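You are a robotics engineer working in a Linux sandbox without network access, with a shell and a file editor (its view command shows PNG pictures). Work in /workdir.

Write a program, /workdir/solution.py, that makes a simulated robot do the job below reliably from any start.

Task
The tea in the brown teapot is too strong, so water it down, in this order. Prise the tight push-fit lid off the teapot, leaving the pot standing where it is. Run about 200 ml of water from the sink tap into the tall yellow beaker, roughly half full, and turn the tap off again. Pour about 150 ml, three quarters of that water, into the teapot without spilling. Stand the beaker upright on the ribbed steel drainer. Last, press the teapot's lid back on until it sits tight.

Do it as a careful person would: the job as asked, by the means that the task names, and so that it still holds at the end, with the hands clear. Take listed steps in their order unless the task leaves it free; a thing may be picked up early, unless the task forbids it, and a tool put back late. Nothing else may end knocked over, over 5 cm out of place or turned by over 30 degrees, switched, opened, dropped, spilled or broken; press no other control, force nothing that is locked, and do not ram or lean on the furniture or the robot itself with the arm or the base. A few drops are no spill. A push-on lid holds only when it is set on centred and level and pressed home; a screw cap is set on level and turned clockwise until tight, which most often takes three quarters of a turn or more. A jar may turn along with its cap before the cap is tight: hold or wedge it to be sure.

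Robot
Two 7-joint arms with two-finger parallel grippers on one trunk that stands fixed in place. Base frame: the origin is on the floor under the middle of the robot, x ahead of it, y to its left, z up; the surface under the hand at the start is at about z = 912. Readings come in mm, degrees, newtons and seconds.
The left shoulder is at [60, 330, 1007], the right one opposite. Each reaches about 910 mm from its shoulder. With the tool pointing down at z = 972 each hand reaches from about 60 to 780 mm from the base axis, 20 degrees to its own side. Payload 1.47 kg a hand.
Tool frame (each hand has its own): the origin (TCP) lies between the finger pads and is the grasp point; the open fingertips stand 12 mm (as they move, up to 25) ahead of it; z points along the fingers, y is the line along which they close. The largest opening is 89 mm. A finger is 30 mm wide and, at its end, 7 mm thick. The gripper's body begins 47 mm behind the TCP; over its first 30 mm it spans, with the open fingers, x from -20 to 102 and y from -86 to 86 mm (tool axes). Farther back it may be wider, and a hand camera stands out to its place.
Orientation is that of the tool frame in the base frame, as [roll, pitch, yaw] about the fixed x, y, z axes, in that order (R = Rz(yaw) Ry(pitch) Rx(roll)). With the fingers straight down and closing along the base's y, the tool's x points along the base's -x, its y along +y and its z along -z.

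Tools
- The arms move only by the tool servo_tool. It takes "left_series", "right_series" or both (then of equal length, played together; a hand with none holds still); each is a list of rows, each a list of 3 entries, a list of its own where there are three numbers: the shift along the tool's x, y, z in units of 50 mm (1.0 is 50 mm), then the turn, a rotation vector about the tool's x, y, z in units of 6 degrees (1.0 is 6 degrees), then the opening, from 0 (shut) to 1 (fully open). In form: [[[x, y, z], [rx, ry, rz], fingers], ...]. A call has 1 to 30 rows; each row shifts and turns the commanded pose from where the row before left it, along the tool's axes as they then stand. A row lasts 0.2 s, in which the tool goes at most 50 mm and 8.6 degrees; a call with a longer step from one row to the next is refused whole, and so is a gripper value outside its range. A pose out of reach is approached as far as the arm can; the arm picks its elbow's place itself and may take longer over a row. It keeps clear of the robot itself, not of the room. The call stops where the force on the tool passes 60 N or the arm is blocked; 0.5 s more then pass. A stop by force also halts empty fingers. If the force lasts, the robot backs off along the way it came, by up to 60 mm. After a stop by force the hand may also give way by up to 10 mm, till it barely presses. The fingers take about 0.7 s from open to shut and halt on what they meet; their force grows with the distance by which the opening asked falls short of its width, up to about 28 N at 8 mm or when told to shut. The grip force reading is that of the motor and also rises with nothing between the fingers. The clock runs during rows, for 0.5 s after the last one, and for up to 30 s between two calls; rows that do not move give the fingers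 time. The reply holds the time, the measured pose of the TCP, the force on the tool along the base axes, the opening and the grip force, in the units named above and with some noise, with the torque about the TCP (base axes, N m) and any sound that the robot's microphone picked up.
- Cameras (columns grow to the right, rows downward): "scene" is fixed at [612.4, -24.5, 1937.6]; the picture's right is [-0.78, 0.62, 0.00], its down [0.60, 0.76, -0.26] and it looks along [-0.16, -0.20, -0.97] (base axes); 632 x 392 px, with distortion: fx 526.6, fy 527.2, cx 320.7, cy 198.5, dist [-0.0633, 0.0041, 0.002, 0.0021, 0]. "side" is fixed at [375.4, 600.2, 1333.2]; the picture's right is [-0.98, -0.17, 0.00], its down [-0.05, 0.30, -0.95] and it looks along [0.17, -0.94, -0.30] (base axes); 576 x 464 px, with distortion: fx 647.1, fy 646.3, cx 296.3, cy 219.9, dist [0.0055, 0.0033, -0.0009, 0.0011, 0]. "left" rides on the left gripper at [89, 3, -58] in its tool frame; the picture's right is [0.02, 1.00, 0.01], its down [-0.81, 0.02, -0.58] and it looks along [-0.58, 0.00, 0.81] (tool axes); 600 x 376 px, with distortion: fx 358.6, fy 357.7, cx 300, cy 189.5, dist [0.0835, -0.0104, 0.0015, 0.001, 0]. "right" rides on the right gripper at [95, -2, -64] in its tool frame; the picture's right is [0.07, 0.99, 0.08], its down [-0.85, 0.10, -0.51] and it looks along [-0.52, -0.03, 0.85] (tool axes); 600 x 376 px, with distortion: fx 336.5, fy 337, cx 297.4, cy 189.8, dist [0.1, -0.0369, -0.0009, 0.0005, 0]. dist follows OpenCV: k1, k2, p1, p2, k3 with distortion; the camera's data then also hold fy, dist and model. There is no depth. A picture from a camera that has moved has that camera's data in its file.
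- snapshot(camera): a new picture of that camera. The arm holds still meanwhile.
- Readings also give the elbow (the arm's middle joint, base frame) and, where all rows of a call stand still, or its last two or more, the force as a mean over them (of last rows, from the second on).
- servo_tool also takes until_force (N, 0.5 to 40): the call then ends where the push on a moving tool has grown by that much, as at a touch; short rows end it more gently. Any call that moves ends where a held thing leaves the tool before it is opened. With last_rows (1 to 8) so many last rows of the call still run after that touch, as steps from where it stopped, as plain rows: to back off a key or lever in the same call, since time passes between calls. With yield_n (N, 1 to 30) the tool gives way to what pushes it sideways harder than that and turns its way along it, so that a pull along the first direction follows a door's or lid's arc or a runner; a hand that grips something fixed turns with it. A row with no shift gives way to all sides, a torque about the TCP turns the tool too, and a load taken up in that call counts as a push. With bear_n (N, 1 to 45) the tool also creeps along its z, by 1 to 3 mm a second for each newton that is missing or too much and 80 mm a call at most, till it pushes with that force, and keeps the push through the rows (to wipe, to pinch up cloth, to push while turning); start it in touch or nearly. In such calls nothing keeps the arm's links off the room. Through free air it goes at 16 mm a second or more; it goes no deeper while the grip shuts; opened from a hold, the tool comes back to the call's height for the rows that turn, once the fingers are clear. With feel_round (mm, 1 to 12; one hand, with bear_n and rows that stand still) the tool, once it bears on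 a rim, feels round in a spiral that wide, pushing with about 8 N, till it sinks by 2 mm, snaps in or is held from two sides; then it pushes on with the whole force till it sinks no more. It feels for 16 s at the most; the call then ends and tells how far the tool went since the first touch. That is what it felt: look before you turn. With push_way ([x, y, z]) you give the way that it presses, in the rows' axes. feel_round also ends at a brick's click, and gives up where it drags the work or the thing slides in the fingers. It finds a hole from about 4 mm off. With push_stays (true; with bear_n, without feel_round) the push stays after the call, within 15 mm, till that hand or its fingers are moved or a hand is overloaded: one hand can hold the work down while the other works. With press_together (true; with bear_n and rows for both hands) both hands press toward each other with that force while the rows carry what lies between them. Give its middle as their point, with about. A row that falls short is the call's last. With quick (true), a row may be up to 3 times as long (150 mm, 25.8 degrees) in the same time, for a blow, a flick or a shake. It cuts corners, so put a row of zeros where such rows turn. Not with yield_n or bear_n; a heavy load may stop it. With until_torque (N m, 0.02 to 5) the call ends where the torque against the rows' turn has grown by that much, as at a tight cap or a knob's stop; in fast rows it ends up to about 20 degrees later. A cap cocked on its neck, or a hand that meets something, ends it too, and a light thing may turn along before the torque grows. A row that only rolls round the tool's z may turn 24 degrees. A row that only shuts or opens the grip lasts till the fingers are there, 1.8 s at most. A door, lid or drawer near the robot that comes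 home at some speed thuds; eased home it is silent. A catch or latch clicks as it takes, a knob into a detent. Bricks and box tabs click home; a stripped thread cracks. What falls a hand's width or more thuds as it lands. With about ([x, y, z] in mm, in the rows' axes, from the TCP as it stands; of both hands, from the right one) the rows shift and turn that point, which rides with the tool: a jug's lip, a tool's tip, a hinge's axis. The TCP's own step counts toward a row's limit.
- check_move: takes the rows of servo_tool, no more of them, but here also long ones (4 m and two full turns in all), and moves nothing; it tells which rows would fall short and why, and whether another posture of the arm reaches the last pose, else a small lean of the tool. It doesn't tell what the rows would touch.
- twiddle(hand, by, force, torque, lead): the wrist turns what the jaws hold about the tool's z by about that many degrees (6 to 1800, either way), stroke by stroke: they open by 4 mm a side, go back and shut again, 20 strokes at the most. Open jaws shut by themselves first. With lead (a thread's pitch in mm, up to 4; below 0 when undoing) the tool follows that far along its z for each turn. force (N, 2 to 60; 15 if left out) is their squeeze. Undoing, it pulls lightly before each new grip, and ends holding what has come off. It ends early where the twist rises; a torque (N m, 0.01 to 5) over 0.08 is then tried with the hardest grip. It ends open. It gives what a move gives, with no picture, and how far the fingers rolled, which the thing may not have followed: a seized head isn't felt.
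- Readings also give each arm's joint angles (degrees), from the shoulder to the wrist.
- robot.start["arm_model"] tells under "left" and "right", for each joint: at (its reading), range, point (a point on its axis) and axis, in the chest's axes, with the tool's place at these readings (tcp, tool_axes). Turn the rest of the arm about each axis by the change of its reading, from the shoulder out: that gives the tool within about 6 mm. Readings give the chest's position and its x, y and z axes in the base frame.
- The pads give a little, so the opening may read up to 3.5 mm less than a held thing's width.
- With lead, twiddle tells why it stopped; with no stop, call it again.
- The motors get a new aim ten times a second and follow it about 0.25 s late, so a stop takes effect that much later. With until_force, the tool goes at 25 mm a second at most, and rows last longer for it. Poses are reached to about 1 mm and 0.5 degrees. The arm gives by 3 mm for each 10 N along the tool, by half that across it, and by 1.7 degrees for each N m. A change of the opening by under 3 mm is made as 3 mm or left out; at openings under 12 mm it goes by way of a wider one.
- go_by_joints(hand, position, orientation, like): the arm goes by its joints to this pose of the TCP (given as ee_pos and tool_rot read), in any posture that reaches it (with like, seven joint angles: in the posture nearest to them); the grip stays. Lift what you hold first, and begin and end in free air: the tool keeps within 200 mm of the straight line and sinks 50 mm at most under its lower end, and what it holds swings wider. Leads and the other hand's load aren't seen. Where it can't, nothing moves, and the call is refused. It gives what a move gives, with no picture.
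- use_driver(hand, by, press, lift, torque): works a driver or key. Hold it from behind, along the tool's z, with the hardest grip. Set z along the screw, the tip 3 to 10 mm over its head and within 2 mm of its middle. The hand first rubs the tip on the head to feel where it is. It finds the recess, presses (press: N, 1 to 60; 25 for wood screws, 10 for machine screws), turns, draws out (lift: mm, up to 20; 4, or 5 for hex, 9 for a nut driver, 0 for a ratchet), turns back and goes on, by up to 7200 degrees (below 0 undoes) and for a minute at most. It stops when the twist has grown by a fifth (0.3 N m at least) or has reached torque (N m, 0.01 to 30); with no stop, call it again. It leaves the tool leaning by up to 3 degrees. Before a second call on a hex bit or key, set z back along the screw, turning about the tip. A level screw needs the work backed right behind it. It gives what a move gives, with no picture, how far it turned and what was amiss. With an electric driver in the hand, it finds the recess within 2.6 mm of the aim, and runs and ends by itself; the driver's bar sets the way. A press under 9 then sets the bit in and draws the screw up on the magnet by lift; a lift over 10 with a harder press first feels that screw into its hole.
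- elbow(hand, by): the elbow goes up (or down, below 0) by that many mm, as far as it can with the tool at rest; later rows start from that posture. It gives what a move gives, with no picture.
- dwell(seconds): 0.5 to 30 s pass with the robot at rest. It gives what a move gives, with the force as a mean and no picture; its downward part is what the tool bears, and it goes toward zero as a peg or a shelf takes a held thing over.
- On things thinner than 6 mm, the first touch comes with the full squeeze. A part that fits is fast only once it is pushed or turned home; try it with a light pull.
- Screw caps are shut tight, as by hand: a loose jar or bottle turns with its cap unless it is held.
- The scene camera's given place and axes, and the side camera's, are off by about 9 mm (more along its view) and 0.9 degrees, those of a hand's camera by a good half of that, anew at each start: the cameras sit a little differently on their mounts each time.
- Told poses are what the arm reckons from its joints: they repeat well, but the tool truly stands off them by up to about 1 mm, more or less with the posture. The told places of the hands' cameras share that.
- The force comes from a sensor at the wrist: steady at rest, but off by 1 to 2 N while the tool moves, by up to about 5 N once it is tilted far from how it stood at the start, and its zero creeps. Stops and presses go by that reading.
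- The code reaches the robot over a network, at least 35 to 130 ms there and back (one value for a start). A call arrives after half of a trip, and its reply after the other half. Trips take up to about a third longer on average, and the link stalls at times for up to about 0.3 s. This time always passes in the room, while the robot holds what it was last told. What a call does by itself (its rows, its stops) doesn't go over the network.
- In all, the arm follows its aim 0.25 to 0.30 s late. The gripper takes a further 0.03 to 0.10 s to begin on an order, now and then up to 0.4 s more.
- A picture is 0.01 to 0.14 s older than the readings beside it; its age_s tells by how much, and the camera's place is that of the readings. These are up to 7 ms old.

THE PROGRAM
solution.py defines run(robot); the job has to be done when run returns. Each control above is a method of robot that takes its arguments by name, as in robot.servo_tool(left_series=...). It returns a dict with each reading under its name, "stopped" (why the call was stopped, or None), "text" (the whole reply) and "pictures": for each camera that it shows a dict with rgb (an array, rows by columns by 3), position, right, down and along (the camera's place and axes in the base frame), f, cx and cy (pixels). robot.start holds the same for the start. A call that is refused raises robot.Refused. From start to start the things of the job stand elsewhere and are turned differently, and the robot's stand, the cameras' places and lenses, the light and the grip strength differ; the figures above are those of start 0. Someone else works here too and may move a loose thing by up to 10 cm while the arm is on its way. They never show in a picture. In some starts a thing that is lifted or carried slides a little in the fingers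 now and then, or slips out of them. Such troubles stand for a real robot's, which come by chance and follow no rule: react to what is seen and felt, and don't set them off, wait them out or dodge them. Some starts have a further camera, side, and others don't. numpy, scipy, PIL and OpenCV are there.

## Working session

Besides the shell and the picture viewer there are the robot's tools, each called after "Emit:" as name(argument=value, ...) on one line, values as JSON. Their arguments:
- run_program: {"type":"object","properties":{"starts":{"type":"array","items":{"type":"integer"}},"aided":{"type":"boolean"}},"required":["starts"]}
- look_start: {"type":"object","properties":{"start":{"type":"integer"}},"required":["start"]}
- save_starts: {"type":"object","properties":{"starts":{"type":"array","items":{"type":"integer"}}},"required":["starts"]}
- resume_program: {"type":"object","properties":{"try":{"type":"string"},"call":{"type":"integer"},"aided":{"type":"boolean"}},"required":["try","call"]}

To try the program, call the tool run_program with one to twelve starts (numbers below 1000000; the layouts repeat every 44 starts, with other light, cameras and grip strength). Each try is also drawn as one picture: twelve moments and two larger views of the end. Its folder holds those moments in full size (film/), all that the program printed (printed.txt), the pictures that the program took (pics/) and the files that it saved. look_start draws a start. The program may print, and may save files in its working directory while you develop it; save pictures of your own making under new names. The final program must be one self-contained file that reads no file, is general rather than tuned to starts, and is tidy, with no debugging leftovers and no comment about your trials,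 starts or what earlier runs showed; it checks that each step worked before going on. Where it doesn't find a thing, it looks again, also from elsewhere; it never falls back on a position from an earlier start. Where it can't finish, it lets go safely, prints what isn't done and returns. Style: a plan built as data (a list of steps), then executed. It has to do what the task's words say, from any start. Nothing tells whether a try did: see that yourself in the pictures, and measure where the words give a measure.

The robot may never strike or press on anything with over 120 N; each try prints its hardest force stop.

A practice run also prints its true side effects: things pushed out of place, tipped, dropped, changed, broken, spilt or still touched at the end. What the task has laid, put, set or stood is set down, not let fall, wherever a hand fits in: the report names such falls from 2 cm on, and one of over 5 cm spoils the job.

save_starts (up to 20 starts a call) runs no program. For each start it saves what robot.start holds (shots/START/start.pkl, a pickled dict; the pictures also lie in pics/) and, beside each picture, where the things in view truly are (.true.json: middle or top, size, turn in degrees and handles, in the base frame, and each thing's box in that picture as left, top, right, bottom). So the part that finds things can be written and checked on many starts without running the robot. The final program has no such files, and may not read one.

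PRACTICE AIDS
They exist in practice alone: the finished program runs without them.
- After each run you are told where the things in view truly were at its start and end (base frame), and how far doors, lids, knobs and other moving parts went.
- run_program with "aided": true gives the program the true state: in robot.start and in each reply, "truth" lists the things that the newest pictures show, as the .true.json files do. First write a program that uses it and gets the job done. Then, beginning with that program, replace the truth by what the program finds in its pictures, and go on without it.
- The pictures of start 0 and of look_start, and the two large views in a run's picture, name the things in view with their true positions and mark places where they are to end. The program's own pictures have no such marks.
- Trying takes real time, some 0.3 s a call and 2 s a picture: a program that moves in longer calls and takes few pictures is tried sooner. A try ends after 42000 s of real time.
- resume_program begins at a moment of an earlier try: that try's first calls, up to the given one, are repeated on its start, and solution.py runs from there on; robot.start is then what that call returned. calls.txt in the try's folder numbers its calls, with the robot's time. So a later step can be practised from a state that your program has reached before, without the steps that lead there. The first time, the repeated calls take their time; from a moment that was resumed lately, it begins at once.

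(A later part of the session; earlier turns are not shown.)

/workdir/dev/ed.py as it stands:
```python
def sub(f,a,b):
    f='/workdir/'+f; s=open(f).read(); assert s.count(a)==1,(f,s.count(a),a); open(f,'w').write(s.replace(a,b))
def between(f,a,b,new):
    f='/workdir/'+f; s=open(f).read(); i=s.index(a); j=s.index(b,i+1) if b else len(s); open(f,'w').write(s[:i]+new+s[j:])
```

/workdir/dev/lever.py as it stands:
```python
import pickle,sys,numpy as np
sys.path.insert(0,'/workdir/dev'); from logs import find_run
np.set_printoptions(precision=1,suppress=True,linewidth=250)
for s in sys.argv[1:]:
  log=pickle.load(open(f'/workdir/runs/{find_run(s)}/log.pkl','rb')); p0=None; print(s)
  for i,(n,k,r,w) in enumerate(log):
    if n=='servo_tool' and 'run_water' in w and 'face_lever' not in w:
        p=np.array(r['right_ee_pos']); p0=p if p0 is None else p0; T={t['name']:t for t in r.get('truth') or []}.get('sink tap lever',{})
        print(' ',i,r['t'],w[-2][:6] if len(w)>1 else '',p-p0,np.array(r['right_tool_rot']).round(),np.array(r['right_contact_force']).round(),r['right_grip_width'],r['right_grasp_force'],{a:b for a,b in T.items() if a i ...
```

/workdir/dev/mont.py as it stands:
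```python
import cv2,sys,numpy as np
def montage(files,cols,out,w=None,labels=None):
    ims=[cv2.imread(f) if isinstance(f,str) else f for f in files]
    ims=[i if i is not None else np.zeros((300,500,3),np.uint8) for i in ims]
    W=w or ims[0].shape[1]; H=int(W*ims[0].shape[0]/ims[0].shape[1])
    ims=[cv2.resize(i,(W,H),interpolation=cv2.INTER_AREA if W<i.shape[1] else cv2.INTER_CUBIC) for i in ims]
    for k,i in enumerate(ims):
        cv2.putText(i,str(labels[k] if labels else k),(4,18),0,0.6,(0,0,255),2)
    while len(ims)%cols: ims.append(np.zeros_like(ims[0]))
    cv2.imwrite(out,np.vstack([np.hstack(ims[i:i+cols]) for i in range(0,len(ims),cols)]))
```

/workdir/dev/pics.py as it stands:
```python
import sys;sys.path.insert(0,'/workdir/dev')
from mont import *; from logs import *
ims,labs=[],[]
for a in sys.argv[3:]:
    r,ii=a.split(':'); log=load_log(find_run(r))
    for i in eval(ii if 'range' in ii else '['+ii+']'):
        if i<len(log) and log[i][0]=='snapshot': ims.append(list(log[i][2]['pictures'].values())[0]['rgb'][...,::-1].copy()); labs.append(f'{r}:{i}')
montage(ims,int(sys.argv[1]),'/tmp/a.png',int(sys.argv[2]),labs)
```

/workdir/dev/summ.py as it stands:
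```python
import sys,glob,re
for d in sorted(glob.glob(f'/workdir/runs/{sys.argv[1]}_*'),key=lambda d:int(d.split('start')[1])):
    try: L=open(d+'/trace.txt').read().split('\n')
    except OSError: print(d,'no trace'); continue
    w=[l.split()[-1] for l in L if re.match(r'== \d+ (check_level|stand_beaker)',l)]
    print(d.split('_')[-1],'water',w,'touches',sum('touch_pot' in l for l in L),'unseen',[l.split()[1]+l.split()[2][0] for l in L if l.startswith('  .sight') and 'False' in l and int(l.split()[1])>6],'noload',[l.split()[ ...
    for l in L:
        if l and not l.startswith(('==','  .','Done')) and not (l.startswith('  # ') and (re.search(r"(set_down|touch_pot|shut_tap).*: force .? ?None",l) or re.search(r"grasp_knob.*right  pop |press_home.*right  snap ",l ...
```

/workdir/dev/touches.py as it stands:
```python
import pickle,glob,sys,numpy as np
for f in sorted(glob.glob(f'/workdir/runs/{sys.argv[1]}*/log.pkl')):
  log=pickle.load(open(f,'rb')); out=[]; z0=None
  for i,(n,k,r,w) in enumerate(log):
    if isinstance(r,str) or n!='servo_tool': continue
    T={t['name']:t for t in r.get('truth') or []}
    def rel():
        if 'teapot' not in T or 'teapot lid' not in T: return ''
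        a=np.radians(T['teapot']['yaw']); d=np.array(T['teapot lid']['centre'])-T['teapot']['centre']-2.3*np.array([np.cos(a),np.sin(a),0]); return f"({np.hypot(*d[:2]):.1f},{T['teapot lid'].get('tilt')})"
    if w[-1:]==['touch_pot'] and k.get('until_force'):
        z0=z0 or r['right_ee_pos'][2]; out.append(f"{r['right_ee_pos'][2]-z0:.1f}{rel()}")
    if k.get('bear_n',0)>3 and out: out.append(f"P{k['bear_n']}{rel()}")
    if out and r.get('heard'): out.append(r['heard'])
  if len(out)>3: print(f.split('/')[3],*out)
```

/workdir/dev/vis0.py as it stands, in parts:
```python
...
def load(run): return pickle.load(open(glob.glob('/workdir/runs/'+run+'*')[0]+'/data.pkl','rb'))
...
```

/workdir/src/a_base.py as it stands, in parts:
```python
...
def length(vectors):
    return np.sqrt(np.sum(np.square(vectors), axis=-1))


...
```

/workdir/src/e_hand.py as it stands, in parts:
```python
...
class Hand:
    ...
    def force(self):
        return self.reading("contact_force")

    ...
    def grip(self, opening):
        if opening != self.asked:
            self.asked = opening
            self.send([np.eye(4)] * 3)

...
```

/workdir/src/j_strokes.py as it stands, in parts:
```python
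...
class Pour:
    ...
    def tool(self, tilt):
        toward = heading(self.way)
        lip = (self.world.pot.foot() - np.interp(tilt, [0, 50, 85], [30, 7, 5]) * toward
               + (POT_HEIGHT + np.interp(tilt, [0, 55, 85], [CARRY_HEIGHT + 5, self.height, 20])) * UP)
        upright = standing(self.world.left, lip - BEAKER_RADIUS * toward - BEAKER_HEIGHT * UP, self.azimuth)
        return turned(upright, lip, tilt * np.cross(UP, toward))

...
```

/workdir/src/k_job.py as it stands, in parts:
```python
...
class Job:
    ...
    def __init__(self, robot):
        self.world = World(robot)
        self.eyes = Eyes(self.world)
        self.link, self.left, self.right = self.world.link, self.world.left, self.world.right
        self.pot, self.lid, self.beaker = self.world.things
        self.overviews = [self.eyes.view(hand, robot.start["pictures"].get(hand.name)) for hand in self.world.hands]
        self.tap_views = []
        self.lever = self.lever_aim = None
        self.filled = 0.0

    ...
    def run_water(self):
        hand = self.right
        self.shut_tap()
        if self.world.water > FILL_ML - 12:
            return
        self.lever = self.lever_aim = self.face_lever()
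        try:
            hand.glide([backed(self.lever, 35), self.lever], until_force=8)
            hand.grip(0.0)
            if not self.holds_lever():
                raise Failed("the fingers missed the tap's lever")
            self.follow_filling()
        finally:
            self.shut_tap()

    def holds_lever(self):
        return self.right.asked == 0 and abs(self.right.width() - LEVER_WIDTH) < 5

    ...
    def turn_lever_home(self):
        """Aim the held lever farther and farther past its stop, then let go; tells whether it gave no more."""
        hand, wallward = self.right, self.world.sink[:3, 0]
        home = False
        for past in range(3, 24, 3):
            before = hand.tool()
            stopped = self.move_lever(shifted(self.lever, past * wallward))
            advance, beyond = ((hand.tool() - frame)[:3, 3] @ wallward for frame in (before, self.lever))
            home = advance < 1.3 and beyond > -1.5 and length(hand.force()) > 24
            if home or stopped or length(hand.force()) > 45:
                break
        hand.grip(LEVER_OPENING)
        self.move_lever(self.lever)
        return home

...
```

Emit:
run_program(starts=[32,33,34,35,37,38,40,41,43,53,59,61], aided=true)

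```text
start 32: the program ran to its end; ended at 254 s after 154 calls; force stops 0; side effects: none; picture: runs/035_start32/film.png
truly, at the start (base frame, mm): teapot middle [553.0, -243.0, 979.0], turned -4.0 degrees; yellow beaker middle [467.0, -67.0, 980.0], turned -8.0 degrees; sink drainer top [601.0, -226.0, 918.0], turned -94.0 degrees; teapot lid middle [556.0, -243.0, 1054.0], turned -4.0 degrees; dinner plate middle [593.0, -417.0, 1059.0], turned -94.0 degrees; dinner plate middle [591.0, -457.0, 1049.0], turned -94.0 degrees
truly, at the end (base frame, mm): teapot middle [553.0, -243.0, 979.0], turned -4.0 degrees; yellow beaker middle [465.0, -81.0, 980.0], turned 6.0 degrees; sink drainer top [601.0, -226.0, 918.0], turned -94.0 degrees; teapot lid middle [555.0, -244.0, 1054.0], turned -4.0 degrees; dinner plate middle [593.0, -417.0, 1059.0], turned -94.0 degrees; dinner plate middle [591.0, -457.0, 1049.0], turned -94.0 degrees; steel side plate middle [588.0, -497.0, 1038.0], turned -94.0 degrees; dinner plate middle [585.0, -543.0, 1058.0], turned -94.0 degrees
truly, parts that move: sink tap spout turns from 0 (shut) to 60 (open) degrees: -52 at the start, -52 to -52 on the way, -52 at the end; sink tap lever turns from 0 (shut) to 40 (open) degrees: 0 at the start, 0 to 5.7 on the way, 0 at the end

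start 33: the program ran to its end; ended at 283 s after 173 calls; force stops 0; side effects: none; picture: runs/035_start33/film.png
truly, at the start (base frame, mm): teapot middle [444.0, -188.0, 978.0], turned -3.0 degrees; yellow beaker middle [544.0, -26.0, 979.0], turned 83.0 degrees; sink drainer top [581.0, -201.0, 917.0], turned -93.0 degrees; teapot lid middle [446.0, -188.0, 1053.0], turned -3.0 degrees; dinner plate middle [577.0, -392.0, 1058.0], turned -93.0 degrees; dinner plate middle [576.0, -432.0, 1047.0], turned -92.0 degrees; steel side plate middle [574.0, -472.0, 1037.0], turned -93.0 degrees; dinner plate middle [572.0, -518.0, 1057.0], turned -93.0 degrees; sink tap spout middle [748.0, 37.0, 1170.0], turned to -52.0 degrees (shut 0.0, open 60.0)
truly, at the end (base frame, mm): teapot middle [444.0, -186.0, 978.0], turned -3.0 degrees; yellow beaker middle [517.0, -58.0, 979.0], turned 73.0 degrees; sink drainer top [581.0, -201.0, 917.0], turned -93.0 degrees; teapot lid middle [446.0, -186.0, 1053.0], turned -62.0 degrees; dinner plate middle [577.0, -392.0, 1058.0], turned -93.0 degrees; dinner plate middle [576.0, -432.0, 1047.0], turned -92.0 degrees; steel side plate middle [574.0, -472.0, 1037.0], turned -93.0 degrees; dinner plate middle [572.0, -518.0, 1057.0], turned -93.0 degrees
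truly, parts that move: sink tap spout turns from 0 (shut) to 60 (open) degrees: -52 at the start, -52 to -52 on the way, -52 at the end; sink tap lever turns from 0 (shut) to 40 (open) degrees: 0 at the start, 0 to 5.2 on the way, -0 at the end

start 34: the program ran to its end; ended at 247 s after 154 calls; force stops 0; side effects: none; picture: runs/035_start34/film.png
truly, at the start (base frame, mm): teapot middle [598.0, -207.0, 961.0], turned 176.0 degrees; yellow beaker middle [398.0, -167.0, 963.0], turned -23.0 degrees; sink drainer top [582.0, -210.0, 900.0], turned -90.0 degrees; sink tap spout middle [739.0, 35.0, 1153.0], turned to -52.0 degrees (shut 0.0, open 60.0); teapot lid middle [596.0, -207.0, 1036.0], turned 176.0 degrees; washing up liquid bottle cap middle [806.0, 129.0, 1143.0], turned -67.0 degrees; dinner plate middle [587.0, -401.0, 1041.0], turned -90.0 degrees; dinner plate middle [587.0, -441.0, 1031.0], turned -90.0 degrees; washing up liquid bottle middle [808.0, 129.0, 1026.0], turned -67.0 degrees; sink tap lever middle [784.0, -83.0, 974.0], turned to 0.0 degrees (shut 0.0, open 40.0); steel side plate middle [587.0, -481.0, 1020.0], turned -90.0 degrees
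truly, at the end (base frame, mm): teapot middle [599.0, -208.0, 961.0], turned 176.0 degrees; yellow beaker middle [660.0, -68.0, 963.0], turned 4.0 degrees; sink drainer top [582.0, -210.0, 900.0], turned -90.0 degrees; dinner plate middle [587.0, -401.0, 1041.0], turned -90.0 degrees; dinner plate middle [587.0, -441.0, 1031.0], turned -90.0 degrees; teapot lid middle [596.0, -208.0, 1036.0], turned 176.0 degrees; steel side plate middle [587.0, -481.0, 1020.0], turned -90.0 degrees; dinner plate middle [587.0, -527.0, 1040.0], turned -90.0 degrees; steel side plate middle [587.0, -561.0, 1005.0], turned -90.0 degrees; hand wash bottle cap middle [800.0, 339.0, 1148.0], turned -43.0 degrees; red dish cloth middle [601.0, 600.0, 1011.0], its own corners [[515.0, 678.0, 1016.0], [540.0, 510.0, 1002.0], [673.0, 518.0, 993.0], [648.0, 700.0, 1000.0]], 100% lying open
truly, parts that move: sink tap spout turns from 0 (shut) to 60 (open) degrees: -52 at the start, -52 to -52 on the way, -52 at the end; sink tap lever turns from 0 (shut) to 40 (open) degrees: 0 at the start, 0 to 6.2 on the way, 0 at the end

start 35: the program ran to its end; ended at 288 s after 166 calls; force stops 0; side effects: none; picture: runs/035_start35/film.png
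truly, at the start (base frame, mm): teapot middle [614.0, -198.0, 961.0], turned 6.0 degrees; yellow beaker middle [634.0, -51.0, 963.0], turned 57.0 degrees; sink drainer top [572.0, -221.0, 900.0], turned -93.0 degrees; sink tap spout middle [742.0, 15.0, 1153.0], turned to -52.0 degrees (shut 0.0, open 60.0); teapot lid middle [616.0, -198.0, 1036.0], turned 6.0 degrees; dinner plate middle [565.0, -412.0, 1041.0], turned -93.0 degrees; washing up liquid bottle cap middle [820.0, 175.0, 1143.0], turned -107.0 degrees; dinner plate middle [563.0, -451.0, 1031.0], turned -93.0 degrees; steel side plate middle [561.0, -491.0, 1020.0], turned -93.0 degrees; sink tap lever middle [781.0, -105.0, 974.0], turned to 0.0 degrees (shut 0.0, open 40.0); dinner plate middle [558.0, -537.0, 1040.0], turned -93.0 degrees; washing up liquid bottle middle [822.0, 175.0, 1026.0], turned -107.0 degrees
truly, at the end (base frame, mm): teapot middle [615.0, -203.0, 961.0], turned 6.0 degrees; yellow beaker middle [537.0, -78.0, 963.0], turned 57.0 degrees; dinner plate middle [565.0, -412.0, 1041.0], turned -93.0 degrees; dinner plate middle [563.0, -451.0, 1031.0], turned -93.0 degrees; steel side plate middle [561.0, -491.0, 1020.0], turned -93.0 degrees; dinner plate middle [558.0, -537.0, 1040.0], turned -93.0 degrees; teapot lid middle [620.0, -205.0, 1035.0], turned 95.0 degrees
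truly, parts that move: sink tap spout turns from 0 (shut) to 60 (open) degrees: -52 at the start, -52 to -52 on the way, -52 at the end; sink tap lever turns from 0 (shut) to 40 (open) degrees: 0 at the start, 0 to 4.4 on the way, -0 at the end

start 37: the program ran to its end; ended at 250 s after 156 calls; force stops 0; side effects: none; picture: runs/035_start37/film.png
truly, at the start (base frame, mm): teapot middle [517.0, -196.0, 974.0], turned 155.0 degrees; yellow beaker middle [453.0, -8.0, 975.0], turned 158.0 degrees; teapot lid middle [515.0, -195.0, 1049.0], turned 155.0 degrees; dinner plate middle [540.0, -387.0, 1054.0], turned -96.0 degrees; sink tap spout middle [738.0, 31.0, 1166.0], turned to -52.0 degrees (shut 0.0, open 60.0)
truly, at the end (base frame, mm): teapot middle [517.0, -196.0, 974.0], turned 154.0 degrees; yellow beaker middle [428.0, -37.0, 975.0], turned 156.0 degrees; dinner plate middle [540.0, -387.0, 1054.0], turned -96.0 degrees; dinner plate middle [536.0, -426.0, 1043.0], turned -96.0 degrees; teapot lid middle [515.0, -195.0, 1049.0], turned 156.0 degrees; steel side plate middle [532.0, -466.0, 1033.0], turned -96.0 degrees; dinner plate middle [526.0, -512.0, 1053.0], turned -96.0 degrees
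truly, parts that move: sink tap spout turns from 0 (shut) to 60 (open) degrees: -52 at the start, -52 to -52 on the way, -52 at the end; sink tap lever turns from 0 (shut) to 40 (open) degrees: 0 at the start, 0 to 7 on the way, -0 at the end

start 38: the program ran to its end; ended at 237 s after 142 calls; force stops 0; side effects: none; picture: runs/035_start38/film.png
truly, at the start (base frame, mm): teapot middle [455.0, -84.0, 978.0], turned 144.0 degrees; yellow beaker middle [686.0, 22.0, 980.0], turned -57.0 degrees; sink drainer top [585.0, -157.0, 917.0], turned -88.0 degrees; teapot lid middle [453.0, -82.0, 1053.0], turned 144.0 degrees; dinner plate middle [597.0, -348.0, 1058.0], turned -88.0 degrees; dinner plate middle [599.0, -388.0, 1048.0], turned -88.0 degrees; steel side plate middle [600.0, -427.0, 1037.0], turned -88.0 degrees; dinner plate middle [602.0, -474.0, 1057.0], turned -88.0 degrees; sink tap spout middle [733.0, 94.0, 1170.0], turned to -52.0 degrees (shut 0.0, open 60.0)
truly, at the end (base frame, mm): teapot middle [453.0, -84.0, 978.0], turned 144.0 degrees; yellow beaker middle [633.0, -12.0, 980.0], turned -97.0 degrees; sink drainer top [585.0, -157.0, 917.0], turned -88.0 degrees; dinner plate middle [597.0, -348.0, 1058.0], turned -88.0 degrees; dinner plate middle [599.0, -388.0, 1048.0], turned -88.0 degrees; steel side plate middle [600.0, -427.0, 1037.0], turned -88.0 degrees; dinner plate middle [602.0, -474.0, 1057.0], turned -88.0 degrees; teapot lid middle [451.0, -83.0, 1053.0], turned 144.0 degrees; hand wash bottle cap middle [794.0, 359.0, 1165.0], turned -118.0 degrees
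truly, parts that move: sink tap spout turns from 0 (shut) to 60 (open) degrees: -52 at the start, -52 to -52 on the way, -52 at the end; sink tap lever turns from 0 (shut) to 40 (open) degrees: 0 at the start, 0 to 6 on the way, 1.4 at the end

start 40: the program ran to its end; ended at 270 s after 169 calls; force stops 0; side effects: none; picture: runs/035_start40/film.png
truly, at the start (base frame, mm): teapot middle [655.0, -173.0, 964.0], turned -2.0 degrees; yellow beaker middle [499.0, 7.0, 965.0], turned 105.0 degrees; sink drainer top [628.0, -180.0, 902.0], turned -92.0 degrees; teapot lid middle [658.0, -173.0, 1039.0], turned -2.0 degrees; dinner plate middle [627.0, -371.0, 1044.0], turned -92.0 degrees; dinner plate middle [626.0, -411.0, 1033.0], turned -92.0 degrees
truly, at the end (base frame, mm): teapot middle [655.0, -174.0, 964.0], turned -2.0 degrees; yellow beaker middle [539.0, -35.0, 965.0], turned 166.0 degrees; sink drainer top [628.0, -180.0, 902.0], turned -92.0 degrees; dinner plate middle [627.0, -371.0, 1044.0], turned -92.0 degrees; dinner plate middle [626.0, -411.0, 1033.0], turned -92.0 degrees; steel side plate middle [625.0, -450.0, 1023.0], turned -92.0 degrees; dinner plate middle [623.0, -497.0, 1043.0], turned -92.0 degrees; teapot lid middle [657.0, -174.0, 1039.0], turned 59.0 degrees
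truly, parts that move: sink tap spout turns from 0 (shut) to 60 (open) degrees: -52 at the start, -52 to -52 on the way, -52 at the end; sink tap lever turns from 0 (shut) to 40 (open) degrees: 0 at the start, 0 to 6.4 on the way, -0 at the end

start 41: the program ran to its end; ended at 307 s after 188 calls; force stops 0; side effects: none; picture: runs/035_start41/film.png
truly, at the start (base frame, mm): teapot middle [666.0, -113.0, 971.0], turned 1.0 degrees; yellow beaker middle [462.0, -125.0, 973.0], turned 112.0 degrees; sink drainer top [627.0, -198.0, 910.0], turned -89.0 degrees; dinner plate middle [636.0, -389.0, 1051.0], turned -89.0 degrees; sink tap spout middle [777.0, 51.0, 1163.0], turned to -52.0 degrees (shut 0.0, open 60.0); teapot lid middle [669.0, -113.0, 1046.0], turned 1.0 degrees; dinner plate middle [637.0, -429.0, 1041.0], turned -89.0 degrees
truly, at the end (base frame, mm): teapot middle [669.0, -112.0, 971.0], turned 1.0 degrees; yellow beaker middle [482.0, -61.0, 973.0], turned 130.0 degrees; sink drainer top [627.0, -198.0, 910.0], turned -89.0 degrees; dinner plate middle [636.0, -389.0, 1051.0], turned -89.0 degrees; dinner plate middle [637.0, -429.0, 1041.0], turned -89.0 degrees; steel side plate middle [638.0, -468.0, 1030.0], turned -89.0 degrees; dinner plate middle [639.0, -515.0, 1050.0], turned -89.0 degrees
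truly, parts that move: sink tap spout turns from 0 (shut) to 60 (open) degrees: -52 at the start, -52 to -52 on the way, -52 at the end; sink tap lever turns from 0 (shut) to 40 (open) degrees: 0 at the start, 0 to 6.1 on the way, 0 at the end

start 43: the program ran to its end; ended at 244 s after 147 calls; force stops 0; side effects: none; picture: runs/035_start43/film.png
truly, at the start (base frame, mm): teapot middle [686.0, -156.0, 965.0], turned -92.0 degrees; yellow beaker middle [527.0, -68.0, 966.0], turned 88.0 degrees; sink drainer top [617.0, -216.0, 904.0], turned -92.0 degrees; dinner plate middle [614.0, -407.0, 1045.0], turned -93.0 degrees; teapot lid middle [686.0, -158.0, 1040.0], turned -92.0 degrees; dinner plate middle [612.0, -447.0, 1034.0], turned -92.0 degrees; steel side plate middle [611.0, -487.0, 1024.0], turned -92.0 degrees
truly, at the end (base frame, mm): teapot middle [687.0, -155.0, 965.0], turned -92.0 degrees; yellow beaker middle [479.0, -68.0, 966.0], turned 89.0 degrees; sink drainer top [617.0, -216.0, 904.0], turned -92.0 degrees; dinner plate middle [614.0, -407.0, 1045.0], turned -93.0 degrees; dinner plate middle [612.0, -447.0, 1034.0], turned -92.0 degrees; steel side plate middle [611.0, -487.0, 1024.0], turned -92.0 degrees; dinner plate middle [609.0, -533.0, 1044.0], turned -92.0 degrees; teapot lid middle [687.0, -158.0, 1040.0], turned -92.0 degrees
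truly, parts that move: sink tap spout turns from 0 (shut) to 60 (open) degrees: -52 at the start, -52 to -52 on the way, -52 at the end; sink tap lever turns from 0 (shut) to 40 (open) degrees: 0 at the start, 0 to 5.1 on the way, -0 at the end

start 53: the program ran to its end; ended at 264 s after 161 calls; force stops 0; side effects: none; picture: runs/035_start53/film.png
truly, at the start (base frame, mm): teapot middle [689.0, -138.0, 964.0], turned 7.0 degrees; yellow beaker middle [471.0, -55.0, 965.0], turned -120.0 degrees; sink drainer top [648.0, -160.0, 902.0], turned -91.0 degrees; sink tap spout middle [810.0, 83.0, 1156.0], turned to -52.0 degrees (shut 0.0, open 60.0); teapot lid middle [691.0, -138.0, 1039.0], turned 7.0 degrees
truly, at the end (base frame, mm): teapot middle [690.0, -140.0, 964.0], turned 7.0 degrees; yellow beaker middle [504.0, -83.0, 965.0], turned -103.0 degrees; sink drainer top [648.0, -160.0, 902.0], turned -91.0 degrees; dinner plate middle [650.0, -351.0, 1044.0], turned -91.0 degrees; dinner plate middle [649.0, -391.0, 1033.0], turned -91.0 degrees; dinner plate middle [648.0, -477.0, 1043.0], turned -91.0 degrees; steel side plate middle [649.0, -430.0, 1023.0], turned -91.0 degrees
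truly, parts that move: sink tap spout turns from 0 (shut) to 60 (open) degrees: -52 at the start, -52 to -52 on the way, -52 at the end; sink tap lever turns from 0 (shut) to 40 (open) degrees: 0 at the start, 0 to 6 on the way, -0 at the end

start 59: the program ran to its end; ended at 243 s after 146 calls; force stops 0; side effects: none; picture: runs/035_start59/film.png
truly, at the start (base frame, mm): teapot middle [678.0, -269.0, 973.0], turned -179.0 degrees; yellow beaker middle [523.0, -59.0, 974.0], turned -69.0 degrees; sink drainer top [677.0, -254.0, 911.0], turned -95.0 degrees; teapot lid middle [676.0, -269.0, 1048.0], turned -179.0 degrees
truly, at the end (base frame, mm): teapot middle [678.0, -268.0, 973.0], turned -179.0 degrees; yellow beaker middle [547.0, -99.0, 974.0], turned -66.0 degrees; sink drainer top [677.0, -254.0, 911.0], turned -95.0 degrees; dinner plate middle [664.0, -444.0, 1053.0], turned -96.0 degrees; teapot lid middle [676.0, -268.0, 1048.0], turned -179.0 degrees; dinner plate middle [660.0, -484.0, 1042.0], turned -95.0 degrees; steel side plate middle [657.0, -524.0, 1032.0], turned -95.0 degrees; dinner plate middle [652.0, -570.0, 1052.0], turned -95.0 degrees
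truly, parts that move: sink tap spout turns from 0 (shut) to 60 (open) degrees: -52 at the start, -52 to -52 on the way, -52 at the end; sink tap lever turns from 0 (shut) to 40 (open) degrees: 0 at the start, 0 to 7.5 on the way, 0.1 at the end

start 61: the program ran to its end; ended at 239 s after 146 calls; force stops 0; side effects: none; picture: runs/035_start61/film.png
truly, at the start (base frame, mm): teapot middle [675.0, -220.0, 962.0], turned 75.0 degrees; yellow beaker middle [468.0, -91.0, 963.0], turned -41.0 degrees; sink drainer top [606.0, -279.0, 901.0], turned -96.0 degrees; sink tap spout middle [788.0, -51.0, 1154.0], turned to -52.0 degrees (shut 0.0, open 60.0); teapot lid middle [675.0, -218.0, 1037.0], turned 75.0 degrees; washing up liquid bottle cap middle [864.0, 116.0, 1144.0], turned -55.0 degrees
truly, at the end (base frame, mm): teapot middle [675.0, -220.0, 962.0], turned 75.0 degrees; yellow beaker middle [478.0, -125.0, 963.0], turned 31.0 degrees; sink drainer top [606.0, -279.0, 901.0], turned -96.0 degrees; dinner plate middle [591.0, -469.0, 1042.0], turned -96.0 degrees; dinner plate middle [587.0, -509.0, 1032.0], turned -96.0 degrees; steel side plate middle [583.0, -548.0, 1021.0], turned -96.0 degrees; dinner plate middle [578.0, -594.0, 1041.0], turned -96.0 degrees; teapot lid middle [676.0, -218.0, 1037.0], turned 75.0 degrees
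truly, parts that move: sink tap spout turns from 0 (shut) to 60 (open) degrees: -52 at the start, -52 to -52 on the way, -52 at the end; sink tap lever turns from 0 (shut) to 40 (open) degrees: 0 at the start, 0 to 5.9 on the way, -0 at the end
```

```bash
cd /workdir && python dev/summ.py 035 | grep -v -E "#posture|#drift" | cut -c1-170; python dev/events.py 035 | cut -c1-200 | grep :; python dev/lever.py s38 | cut -c1-110; python dev/touches.py 035 | grep -A8 start35 | cut -c1-160
```

```text
start32 water ['201', '49'] touches 1 unseen [] noload [] nogauge 2
start33 water ['210', '65'] touches 1 unseen [] noload [] nogauge 5
        # 107 ['push_lever_home'] servo_tool right stopped in row 26 (right hand): force  None [-3.4, 0.1, 0.3]
        # 168 ['touch_pot'] servo_tool right stopped in row 8 (right hand): force l snap [-0.6, 0.1, -2.7]
start34 water ['200', '60'] touches 1 unseen [] noload [] nogauge 1
start35 water ['200', '59'] touches 1 unseen [] noload [] nogauge 2
        # 91 ['push_lever_home'] servo_tool right stopped in row 21 (right hand): force  None [-2.1, 0.9, 1.3]
        # 160 ['feel_for_seat'] servo_tool right  snap [0.1, 0.3, 0.2]
start37 water ['197', '53'] touches 1 unseen [] noload [] nogauge 1
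start38 water ['205', '59'] touches 1 unseen [] noload [] nogauge 1
start40 water ['201', '48'] touches 1 unseen ['160t', '162t'] noload [] nogauge 0
        # 139 ['grasp_knob'] servo_tool right stopped in row 5 (right hand): the held thing left the tool; the commanded pose is now the measured one None [-0.4, 0.1, 0.0
      press the lid back on: the lid slipped out of the fingers
start41 water ['200', '55'] touches 1 unseen ['104t', '123t'] noload [] nogauge 1
      pour three quarters of the water into the teapot: the teapot is not where it was
      pour three quarters of the water into the teapot: the teapot is not where it was
start43 water ['200', '57'] touches 1 unseen [] noload [] nogauge 2
start53 water ['208', '56'] touches 1 unseen [] noload [] nogauge 1
        # 98 ['push_lever_home'] servo_tool right stopped in row 28 (right hand): force  None [-4.0, 1.7, 0.9]
start59 water ['203', '56'] touches 1 unseen [] noload [] nogauge 0
start61 water ['197', '52'] touches 1 unseen [] noload [] nogauge 2
start35 22:grasp_knob:teapot moved[1, -4, 0] 41:pick_beaker_up:beaker moved[2, -3, 0] 103:reach:beaker slid[3, 1, 0]t2w67
start37 52:reach:beaker slid[4, 1, 0]t1w66 113:pour:beaker slid[6, 1, 1]t76w66 118:pour:beaker slid[7, 0, -1]t0w65
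start38 49:reach:beaker slid[5, 0, 0]t1w66 92:reach:beaker slid[4, 0, -1]t2w66
s38
  55 93.6  [0. 0. 0.] [-180.  -52.   55.] [1. 3. 1.] 35.9 0.2  
  56 95.2  [ 0.8 -0.8 -0.1] [-178.  -52.   53.] [4. 2. 1.] 11.6 28.1  
  58 97.8 follow [-6.8 -1.1 -1. ] [176. -55.  59.] [8. 3. 0.] 11.6 28.3  
  76 125.7 turn_l [-2.6 -0.4 -0.5] [-180.  -51.   55.] [-18.  -3.   1.] 11.1 27.4  
  77 126.6 turn_l [-1.4 -0.2 -0.3] [-179.  -51.   55.] [-22.  -4.   0.] 11.1 28.0  
  78 127.4 turn_l [-0.4 -0.3 -0.2] [-178.  -50.   54.] [-26.  -6.   0.] 11.1 27.9  
  79 130.1 shut_t [-0.3 -0.2 -0.4] [-178.  -50.   54.] [1. 2. 0.] 35.9 0.1  
  80 130.9 turn_l [0.3 0.  0.2] [180. -52.  56.] [1. 3. 0.] 35.9 0.2  
  86 146.7 run_wa [-40.7 -59.   94.4] [180. -52.  55.] [1. 2. 0.] 35.9 0.1  
035_start35 0.0(2.8,3) P14(3.5,1) P22(3.5,0) snap P18(4.2,0)
```

```bash
cd /workdir && cat dev/lever.py; python - <<'EOF'
import pickle,glob
for d in sorted(glob.glob('runs/03[35]_*/log.pkl')):
    log=pickle.load(open(d,'rb')); out=[]
    for i,(n,k,r,w) in enumerate(log):
        if isinstance(r,str) or not({'run_water','pour'}&set(w)): continue
        for t in r.get('truth') or []:
            if 'lever' in t['name']: out.append((i,w[-1][:6],[v for k,v in t.items() if k in('turned_to','at','value','angle')] or t))
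    print(d.split('/')[1],len(out),out[:1] if len(out)<6 and '38' in d else '', [o[0] for o in out][:4])
EOF
```

```text
import pickle,sys,numpy as np
sys.path.insert(0,'/workdir/dev'); from logs import find_run
np.set_printoptions(precision=1,suppress=True,linewidth=250)
for s in sys.argv[1:]:
  log=pickle.load(open(f'/workdir/runs/{find_run(s)}/log.pkl','rb')); p0=None; print(s)
  for i,(n,k,r,w) in enumerate(log):
    if n=='servo_tool' and 'run_water' in w and 'face_lever' not in w:
        p=np.array(r['right_ee_pos']); p0=p if p0 is None else p0; T={t['name']:t for t in r.get('truth') or []}.get('sink tap lever',{})
        print(' ',i,r['t'],w[-2][:6] if len(w)>1 else '',p-p0,np.array(r['right_tool_rot']).round(),np.array(r['right_contact_force']).round(),r['right_grip_width'],r['right_grasp_force'],{a:b for a,b in T.items() if a in('at','turned','value','angle')} or '',(r['stopped'] or '')[30:50])
033_start19 77  [53, 54, 55, 56]
033_start20 0  []
033_start24 73  [59, 60, 61, 62]
033_start25 71  [51, 52, 53, 54]
033_start26 65  [82, 83, 84, 85]
033_start31 56  [58, 59, 60, 61]
033_start4 64  [52, 53, 54, 55]
033_start42 73  [54, 55, 56, 57]
035_start32 66  [54, 55, 56, 57]
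035_start33 82  [54, 55, 56, 57]
035_start34 66  [51, 52, 53, 54]
035_start35 75  [48, 49, 50, 51]
035_start37 65  [54, 55, 56, 57]
035_start38 57  [51, 52, 53, 54]
035_start40 63  [52, 53, 54, 55]
035_start41 97  [51, 52, 53, 54]
035_start43 65  [48, 49, 50, 51]
035_start53 73  [54, 55, 56, 57]
035_start59 63  [49, 50, 51, 52]
035_start61 58  [51, 52, 53, 54]
```

```bash
cd /workdir && python - <<'EOF'
import pickle
log=pickle.load(open('runs/035_start38/log.pkl','rb'))
for i in (55,58,76): print([t for t in log[i][2]['truth'] if 'lever' in t['name']])
EOF
```

```text
[{'name': 'sink tap lever', 'centre': [782.0, -22.0, 991.0], 'handles': [[783.0, -27.0, 1056.0]], 'moves': 'turns', 'axis': [0.04, -1.0, 0.0], 'pivot': [782.0, -8.0, 972.0], 'now': 0.0, 'shut_open': [0.0, 40.0]}]
[{'name': 'sink tap lever', 'centre': [781.0, -22.0, 991.0], 'handles': [[775.0, -27.0, 1056.0]], 'moves': 'turns', 'axis': [0.04, -1.0, 0.0], 'pivot': [782.0, -8.0, 972.0], 'now': 4.9, 'shut_open': [0.0, 40.0]}]
[{'name': 'sink tap lever', 'centre': [781.0, -22.0, 991.0], 'handles': [[778.0, -27.0, 1056.0]], 'moves': 'turns', 'axis': [0.04, -1.0, 0.0], 'pivot': [782.0, -8.0, 972.0], 'now': 2.9, 'shut_open': [0.0, 40.0]}]
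```

```bash
cd /workdir && sed -i "s/{a:b for a,b in T.items() if a in('at','turned','value','angle')} or ''/'L',T.get('now')/" dev/lever.py; cat > dev/lever2.py <<'EOF'
import pickle,glob,sys,numpy as np
for d in sorted(glob.glob(f'/workdir/runs/{sys.argv[1]}_*/log.pkl')):
    out=[]; p0=None
    for i,(n,k,r,w) in enumerate(pickle.load(open(d,'rb'))):
        if n=='servo_tool' and 'run_water' in w and 'face_lever' not in w:
            T={t['name']:t for t in r.get('truth') or []}.get('sink tap lever',{}); p=np.array(r['right_ee_pos']); p0=p if p0 is None else p0; F=r['right_contact_force']
            out.append(f"{(p-p0)[0]:.1f}/{np.sign(F[0])*np.linalg.norm(F):.0f}N/{T.get('now')}°" if 8<r['right_grip_width']<20 else f"o{T.get('now')}")
    print(d.split('/')[-2][9:],' '.join(out[1:11]))
EOF
python dev/lever2.py '03[35]'
```

```text
19 0.7/3N/0.1° -4.3/13N/3.2° -4.0/-23N/3.2° -2.8/-28N/2.4° -1.0/-32N/1.3° 1.0/-33N/0.3° 2.6/-35N/-0.0° o0.0 o0.0 o0.0
20 
24 -1.1/-3N/0.1° -9.3/-3N/5.4° -12.2/3N/7.4° -2.2/-17N/1.1° -0.9/-21N/0.2° o0.2 o0.2 o0.2
25 0.8/2N/0.1° -5.4/10N/3.6° -2.9/-22N/3.1° -1.2/-25N/2.2° 0.3/-29N/1.2° 2.2/-29N/0.0° 4.0/-34N/-0.0° o0.0 o0.0 o0.0
26 -0.3/-4N/0.1° -7.2/-2N/4.4° -2.5/-20N/2.0° -1.0/-23N/0.9° 0.3/-28N/-0.0° 1.2/-34N/-0.0° o-0.0 o-0.0 o-0.0
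31 -1.0/-2N/0.1° -9.1/2N/5.3° -1.3/-14N/0.7° -0.5/-17N/0.1° o0.1 o0.1 o0.1
4 2.7/9N/0.3° -5.6/8N/5.5° -1.6/-16N/3.6° 0.3/-21N/2.2° 1.9/-25N/1.2° 3.9/-30N/-0.0° 4.3/-41N/-0.0° o-0.0 o-0.0 o-0.0
42 -0.2/7N/0.0° -6.5/15N/3.5° -5.2/-28N/3.6° -3.1/-32N/2.2° 1.0/-32N/-0.0° 1.0/-38N/-0.0° o0.0 o0.0 o0.0
32 -1.8/-4N/0.1° -9.7/4N/4.9° -2.4/-13N/0.7° -1.3/-19N/-0.0° -1.1/-30N/-0.0° o0.0 o0.0 o0.0
33 -0.6/-2N/0.0° -3.3/17N/1.1° -6.2/17N/2.6° -8.9/16N/4.0° -6.5/-30N/3.2° -4.3/-34N/2.5° -2.1/-34N/1.7° 0.3/-36N/0.8° 2.6/-36N/-0.0° 4.6/-38N/-0.0°
34 -1.9/-4N/0.5° -9.8/-2N/5.6° -1.8/-13N/0.8° -0.7/-19N/-0.0° -0.5/-29N/-0.0° o0.0 o0.0 o0.0
35 -3.7/-9N/-0.0° -9.5/5N/3.3° -4.6/-19N/0.8° -2.9/-23N/-0.0° -2.9/-33N/-0.0° -2.7/-41N/-0.0° -2.6/-51N/-0.0° o-0.0 o-0.0 o-0.0
37 -0.5/-1N/1.0° -8.3/1N/6.2° -0.7/-12N/1.3° 1.1/-15N/0.1° 1.4/-22N/-0.0° 2.6/-28N/-0.0° o-0.0 o-0.0 o-0.0
38 0.8/4N/0.1° -6.8/9N/4.9° -2.6/-19N/2.9° -1.4/-22N/2.2° -0.4/-27N/1.5° o1.4 o1.4 o1.4
40 -0.8/-5N/0.9° -9.2/-3N/6.2° -0.8/-12N/1.0° 0.5/-17N/0.1° 0.8/-29N/-0.0° o-0.0 o-0.0 o-0.0
41 -1.0/-3N/0.4° -9.5/-3N/5.8° -0.8/-9N/0.2° -0.4/-20N/-0.0° -0.3/-34N/-0.0° o0.0 o0.0 o0.0
43 0.7/7N/0.1° -5.5/13N/3.8° -4.1/-23N/3.5° -2.9/-28N/2.7° -1.3/-33N/1.9° 0.2/-36N/0.6° 1.4/-41N/-0.0° o-0.0 o-0.0 o-0.0
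53 0.0/5N/0.0° -5.5/14N/3.3° -8.5/14N/5.1° -5.0/-30N/3.7° -3.6/-33N/3.0° -1.9/-35N/2.2° 0.8/-36N/0.5° 3.5/-38N/-0.0° 7.6/-43N/-0.0° 9.7/-42N/-0.0°
59 -0.4/-4N/0.9° -8.6/-4N/6.1° -1.2/-17N/2.1° -0.1/-20N/1.4° 2.5/-25N/-0.0° 4.4/-34N/-0.0° 7.7/-36N/-0.0° 9.3/-37N/-0.0° 9.8/-37N/-0.0° o0.1
61 -1.9/-3N/0.1° -10.2/-3N/5.3° -2.6/-14N/0.9° -1.4/-19N/0.1° -1.1/-30N/-0.0° o-0.0 o-0.0 o-0.0
```

```bash
cd /workdir && cat > /tmp/e.py <<'EOF'
from ed import *
sub('src/k_job.py','self.lever = self.lever_aim = None','self.lever = self.lever_aim = self.lever_shut = None')
sub('src/k_job.py','''            hand.grip(0.0)
            if not self.holds_lever():''','''            hand.grip(0.0)
            self.lever_shut = hand.tool()
            if not self.holds_lever():''')
sub('src/k_job.py','for frame in (before, self.lever))','for frame in (before, self.lever_shut))')
sub('src/k_job.py','home = advance < 1.3 and beyond > -1.5 and length(hand.force()) > 24','home = beyond > 3 or beyond > 0 and advance < 0.6 and length(hand.force()) > 24')
sub('src/k_job.py','then let go; tells whether it gave no more.','then let go; tells whether it got there.')
EOF
PYTHONPATH=dev python /tmp/e.py; grep -A28 "== .* pour" runs/035_start41/trace.txt | cut -c1-130 | head -34; python dev/pics.py 3 520 s41:104,123 s40:160
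```

```text
== 87 pour 141.4 water 200
  .sight 90 teapot right True [ 669.1 -112.9  913.2] stand 2 (array([0.8, 0.1, 3.2]), 0)
  .reach 93 left [-30. -65.  44.]
  .sight 98 teapot right True [ 669.6 -113.1  913.8] stand 2 (array([ 1.3, -0.1,  3.8]), 0)
  .load 99 beaker 2 True [-73.5  -0.3  26.4] 108.5 lean 4.1 (array([0.9, 0.1, 2.7]), 1)
  .sight 101 teapot right True [ 669.8 -113.1  914.1] stand 2 (array([ 1.5, -0.1,  4.1]), 0)
  .load 102 beaker 2 True [-74.1  -0.2  21. ] 105.7 lean 31.5 (array([-0.9, -1.5,  2.9]), 31)
  .sight 104 teapot right False [ 669.8 -113.1  914.1] stand None (array([ 1.5, -0.1,  4.1]), 0)
pour three quarters of the water into the teapot: the teapot is not where it was
== 105 pick_beaker_up 174.6 water 200
== 105 pour 174.6 water 200
  .sight 110 teapot right True [ 670.1 -112.6  913.8] stand 2 (array([1.8, 0.3, 3.8]), 0)
  .reach 112 left [-30. -65.  44.]
  #posture 115 [ 28.7 -25.2 -37.8 126.8 -84.  -12.6  42.7] [30.6, -26.1, -38.8, 128.1, -79.3, -11.4, 37.4]
  .sight 117 teapot right True [ 670.3 -112.7  913.9] stand 2 (array([2. , 0.3, 3.9]), 0)
  .load 118 beaker 2 True [-73.2  -0.4  26.2] 108.5 lean 2.5 (array([ 0.7, -0.5,  3. ]), 1)
  .sight 120 teapot right True [ 670.5 -112.6  913.9] stand 2 (array([2.2, 0.3, 3.9]), 0)
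  .load 121 beaker 2 True [-74.2   0.1  21.4] 105.7 lean 30.7 (array([-1.4, -1.4,  2.6]), 31)
  .sight 123 teapot right False [ 670.5 -112.6  913.9] stand None (array([2.2, 0.3, 3.9]), 0)
pour three quarters of the water into the teapot: the teapot is not where it was
== 124 pick_beaker_up 204.0 water 200
== 124 pour 204.0 water 200
  .sight 129 teapot right True [ 670.6 -112.1  913.7] stand 2 (array([2.3, 0.8, 3.7]), 0)
  .reach 131 left [-30. -65.  44.]
  #posture 132 [ 44.6 -48.  -13.6 122.8  15.9  59.7  18.8] [121.8, -44.4, -35.1, 87.7, 138.8, -76.8, -116.8]
  .sight 134 teapot right True [ 670.5 -112.3  913.8] stand 2 (array([2.2, 0.7, 3.8]), 0)
  .load 135 beaker 2 True [-74.1   0.8  23.9] 107.2 lean 1.4 (array([0. , 0.2, 2.5]), 1)
  .sight 137 teapot right True [ 670.5 -112.3  913.8] stand 2 (array([2.2, 0.6, 3.8]), 0)
  .load 138 beaker 2 True [-74.5   0.7  20.7] 105.4 lean 30.4 (array([-1.9, -1.1,  2.2]), 30)
  .sight 140 teapot right True [ 670.5 -112.4  913.9] stand 2 (array([2.2, 0.6, 3.9]), 0)
  .load 141 beaker 2 True [-74.4   0.9  21.9] 105.8 lean 50.1 (array([-1.4, -2. ,  1.7]), 50)
  .load 146 beaker 1 True [-74.4   0.5  22.7] 106.5 lean 50.1 (array([-0.9, -1.7,  1.8]), 51)
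  .gauge 146 241.6 exp 200 54.7 [ 0.1 -0.2  0.5]
== 147 stand_beaker 246.4 water 55
```

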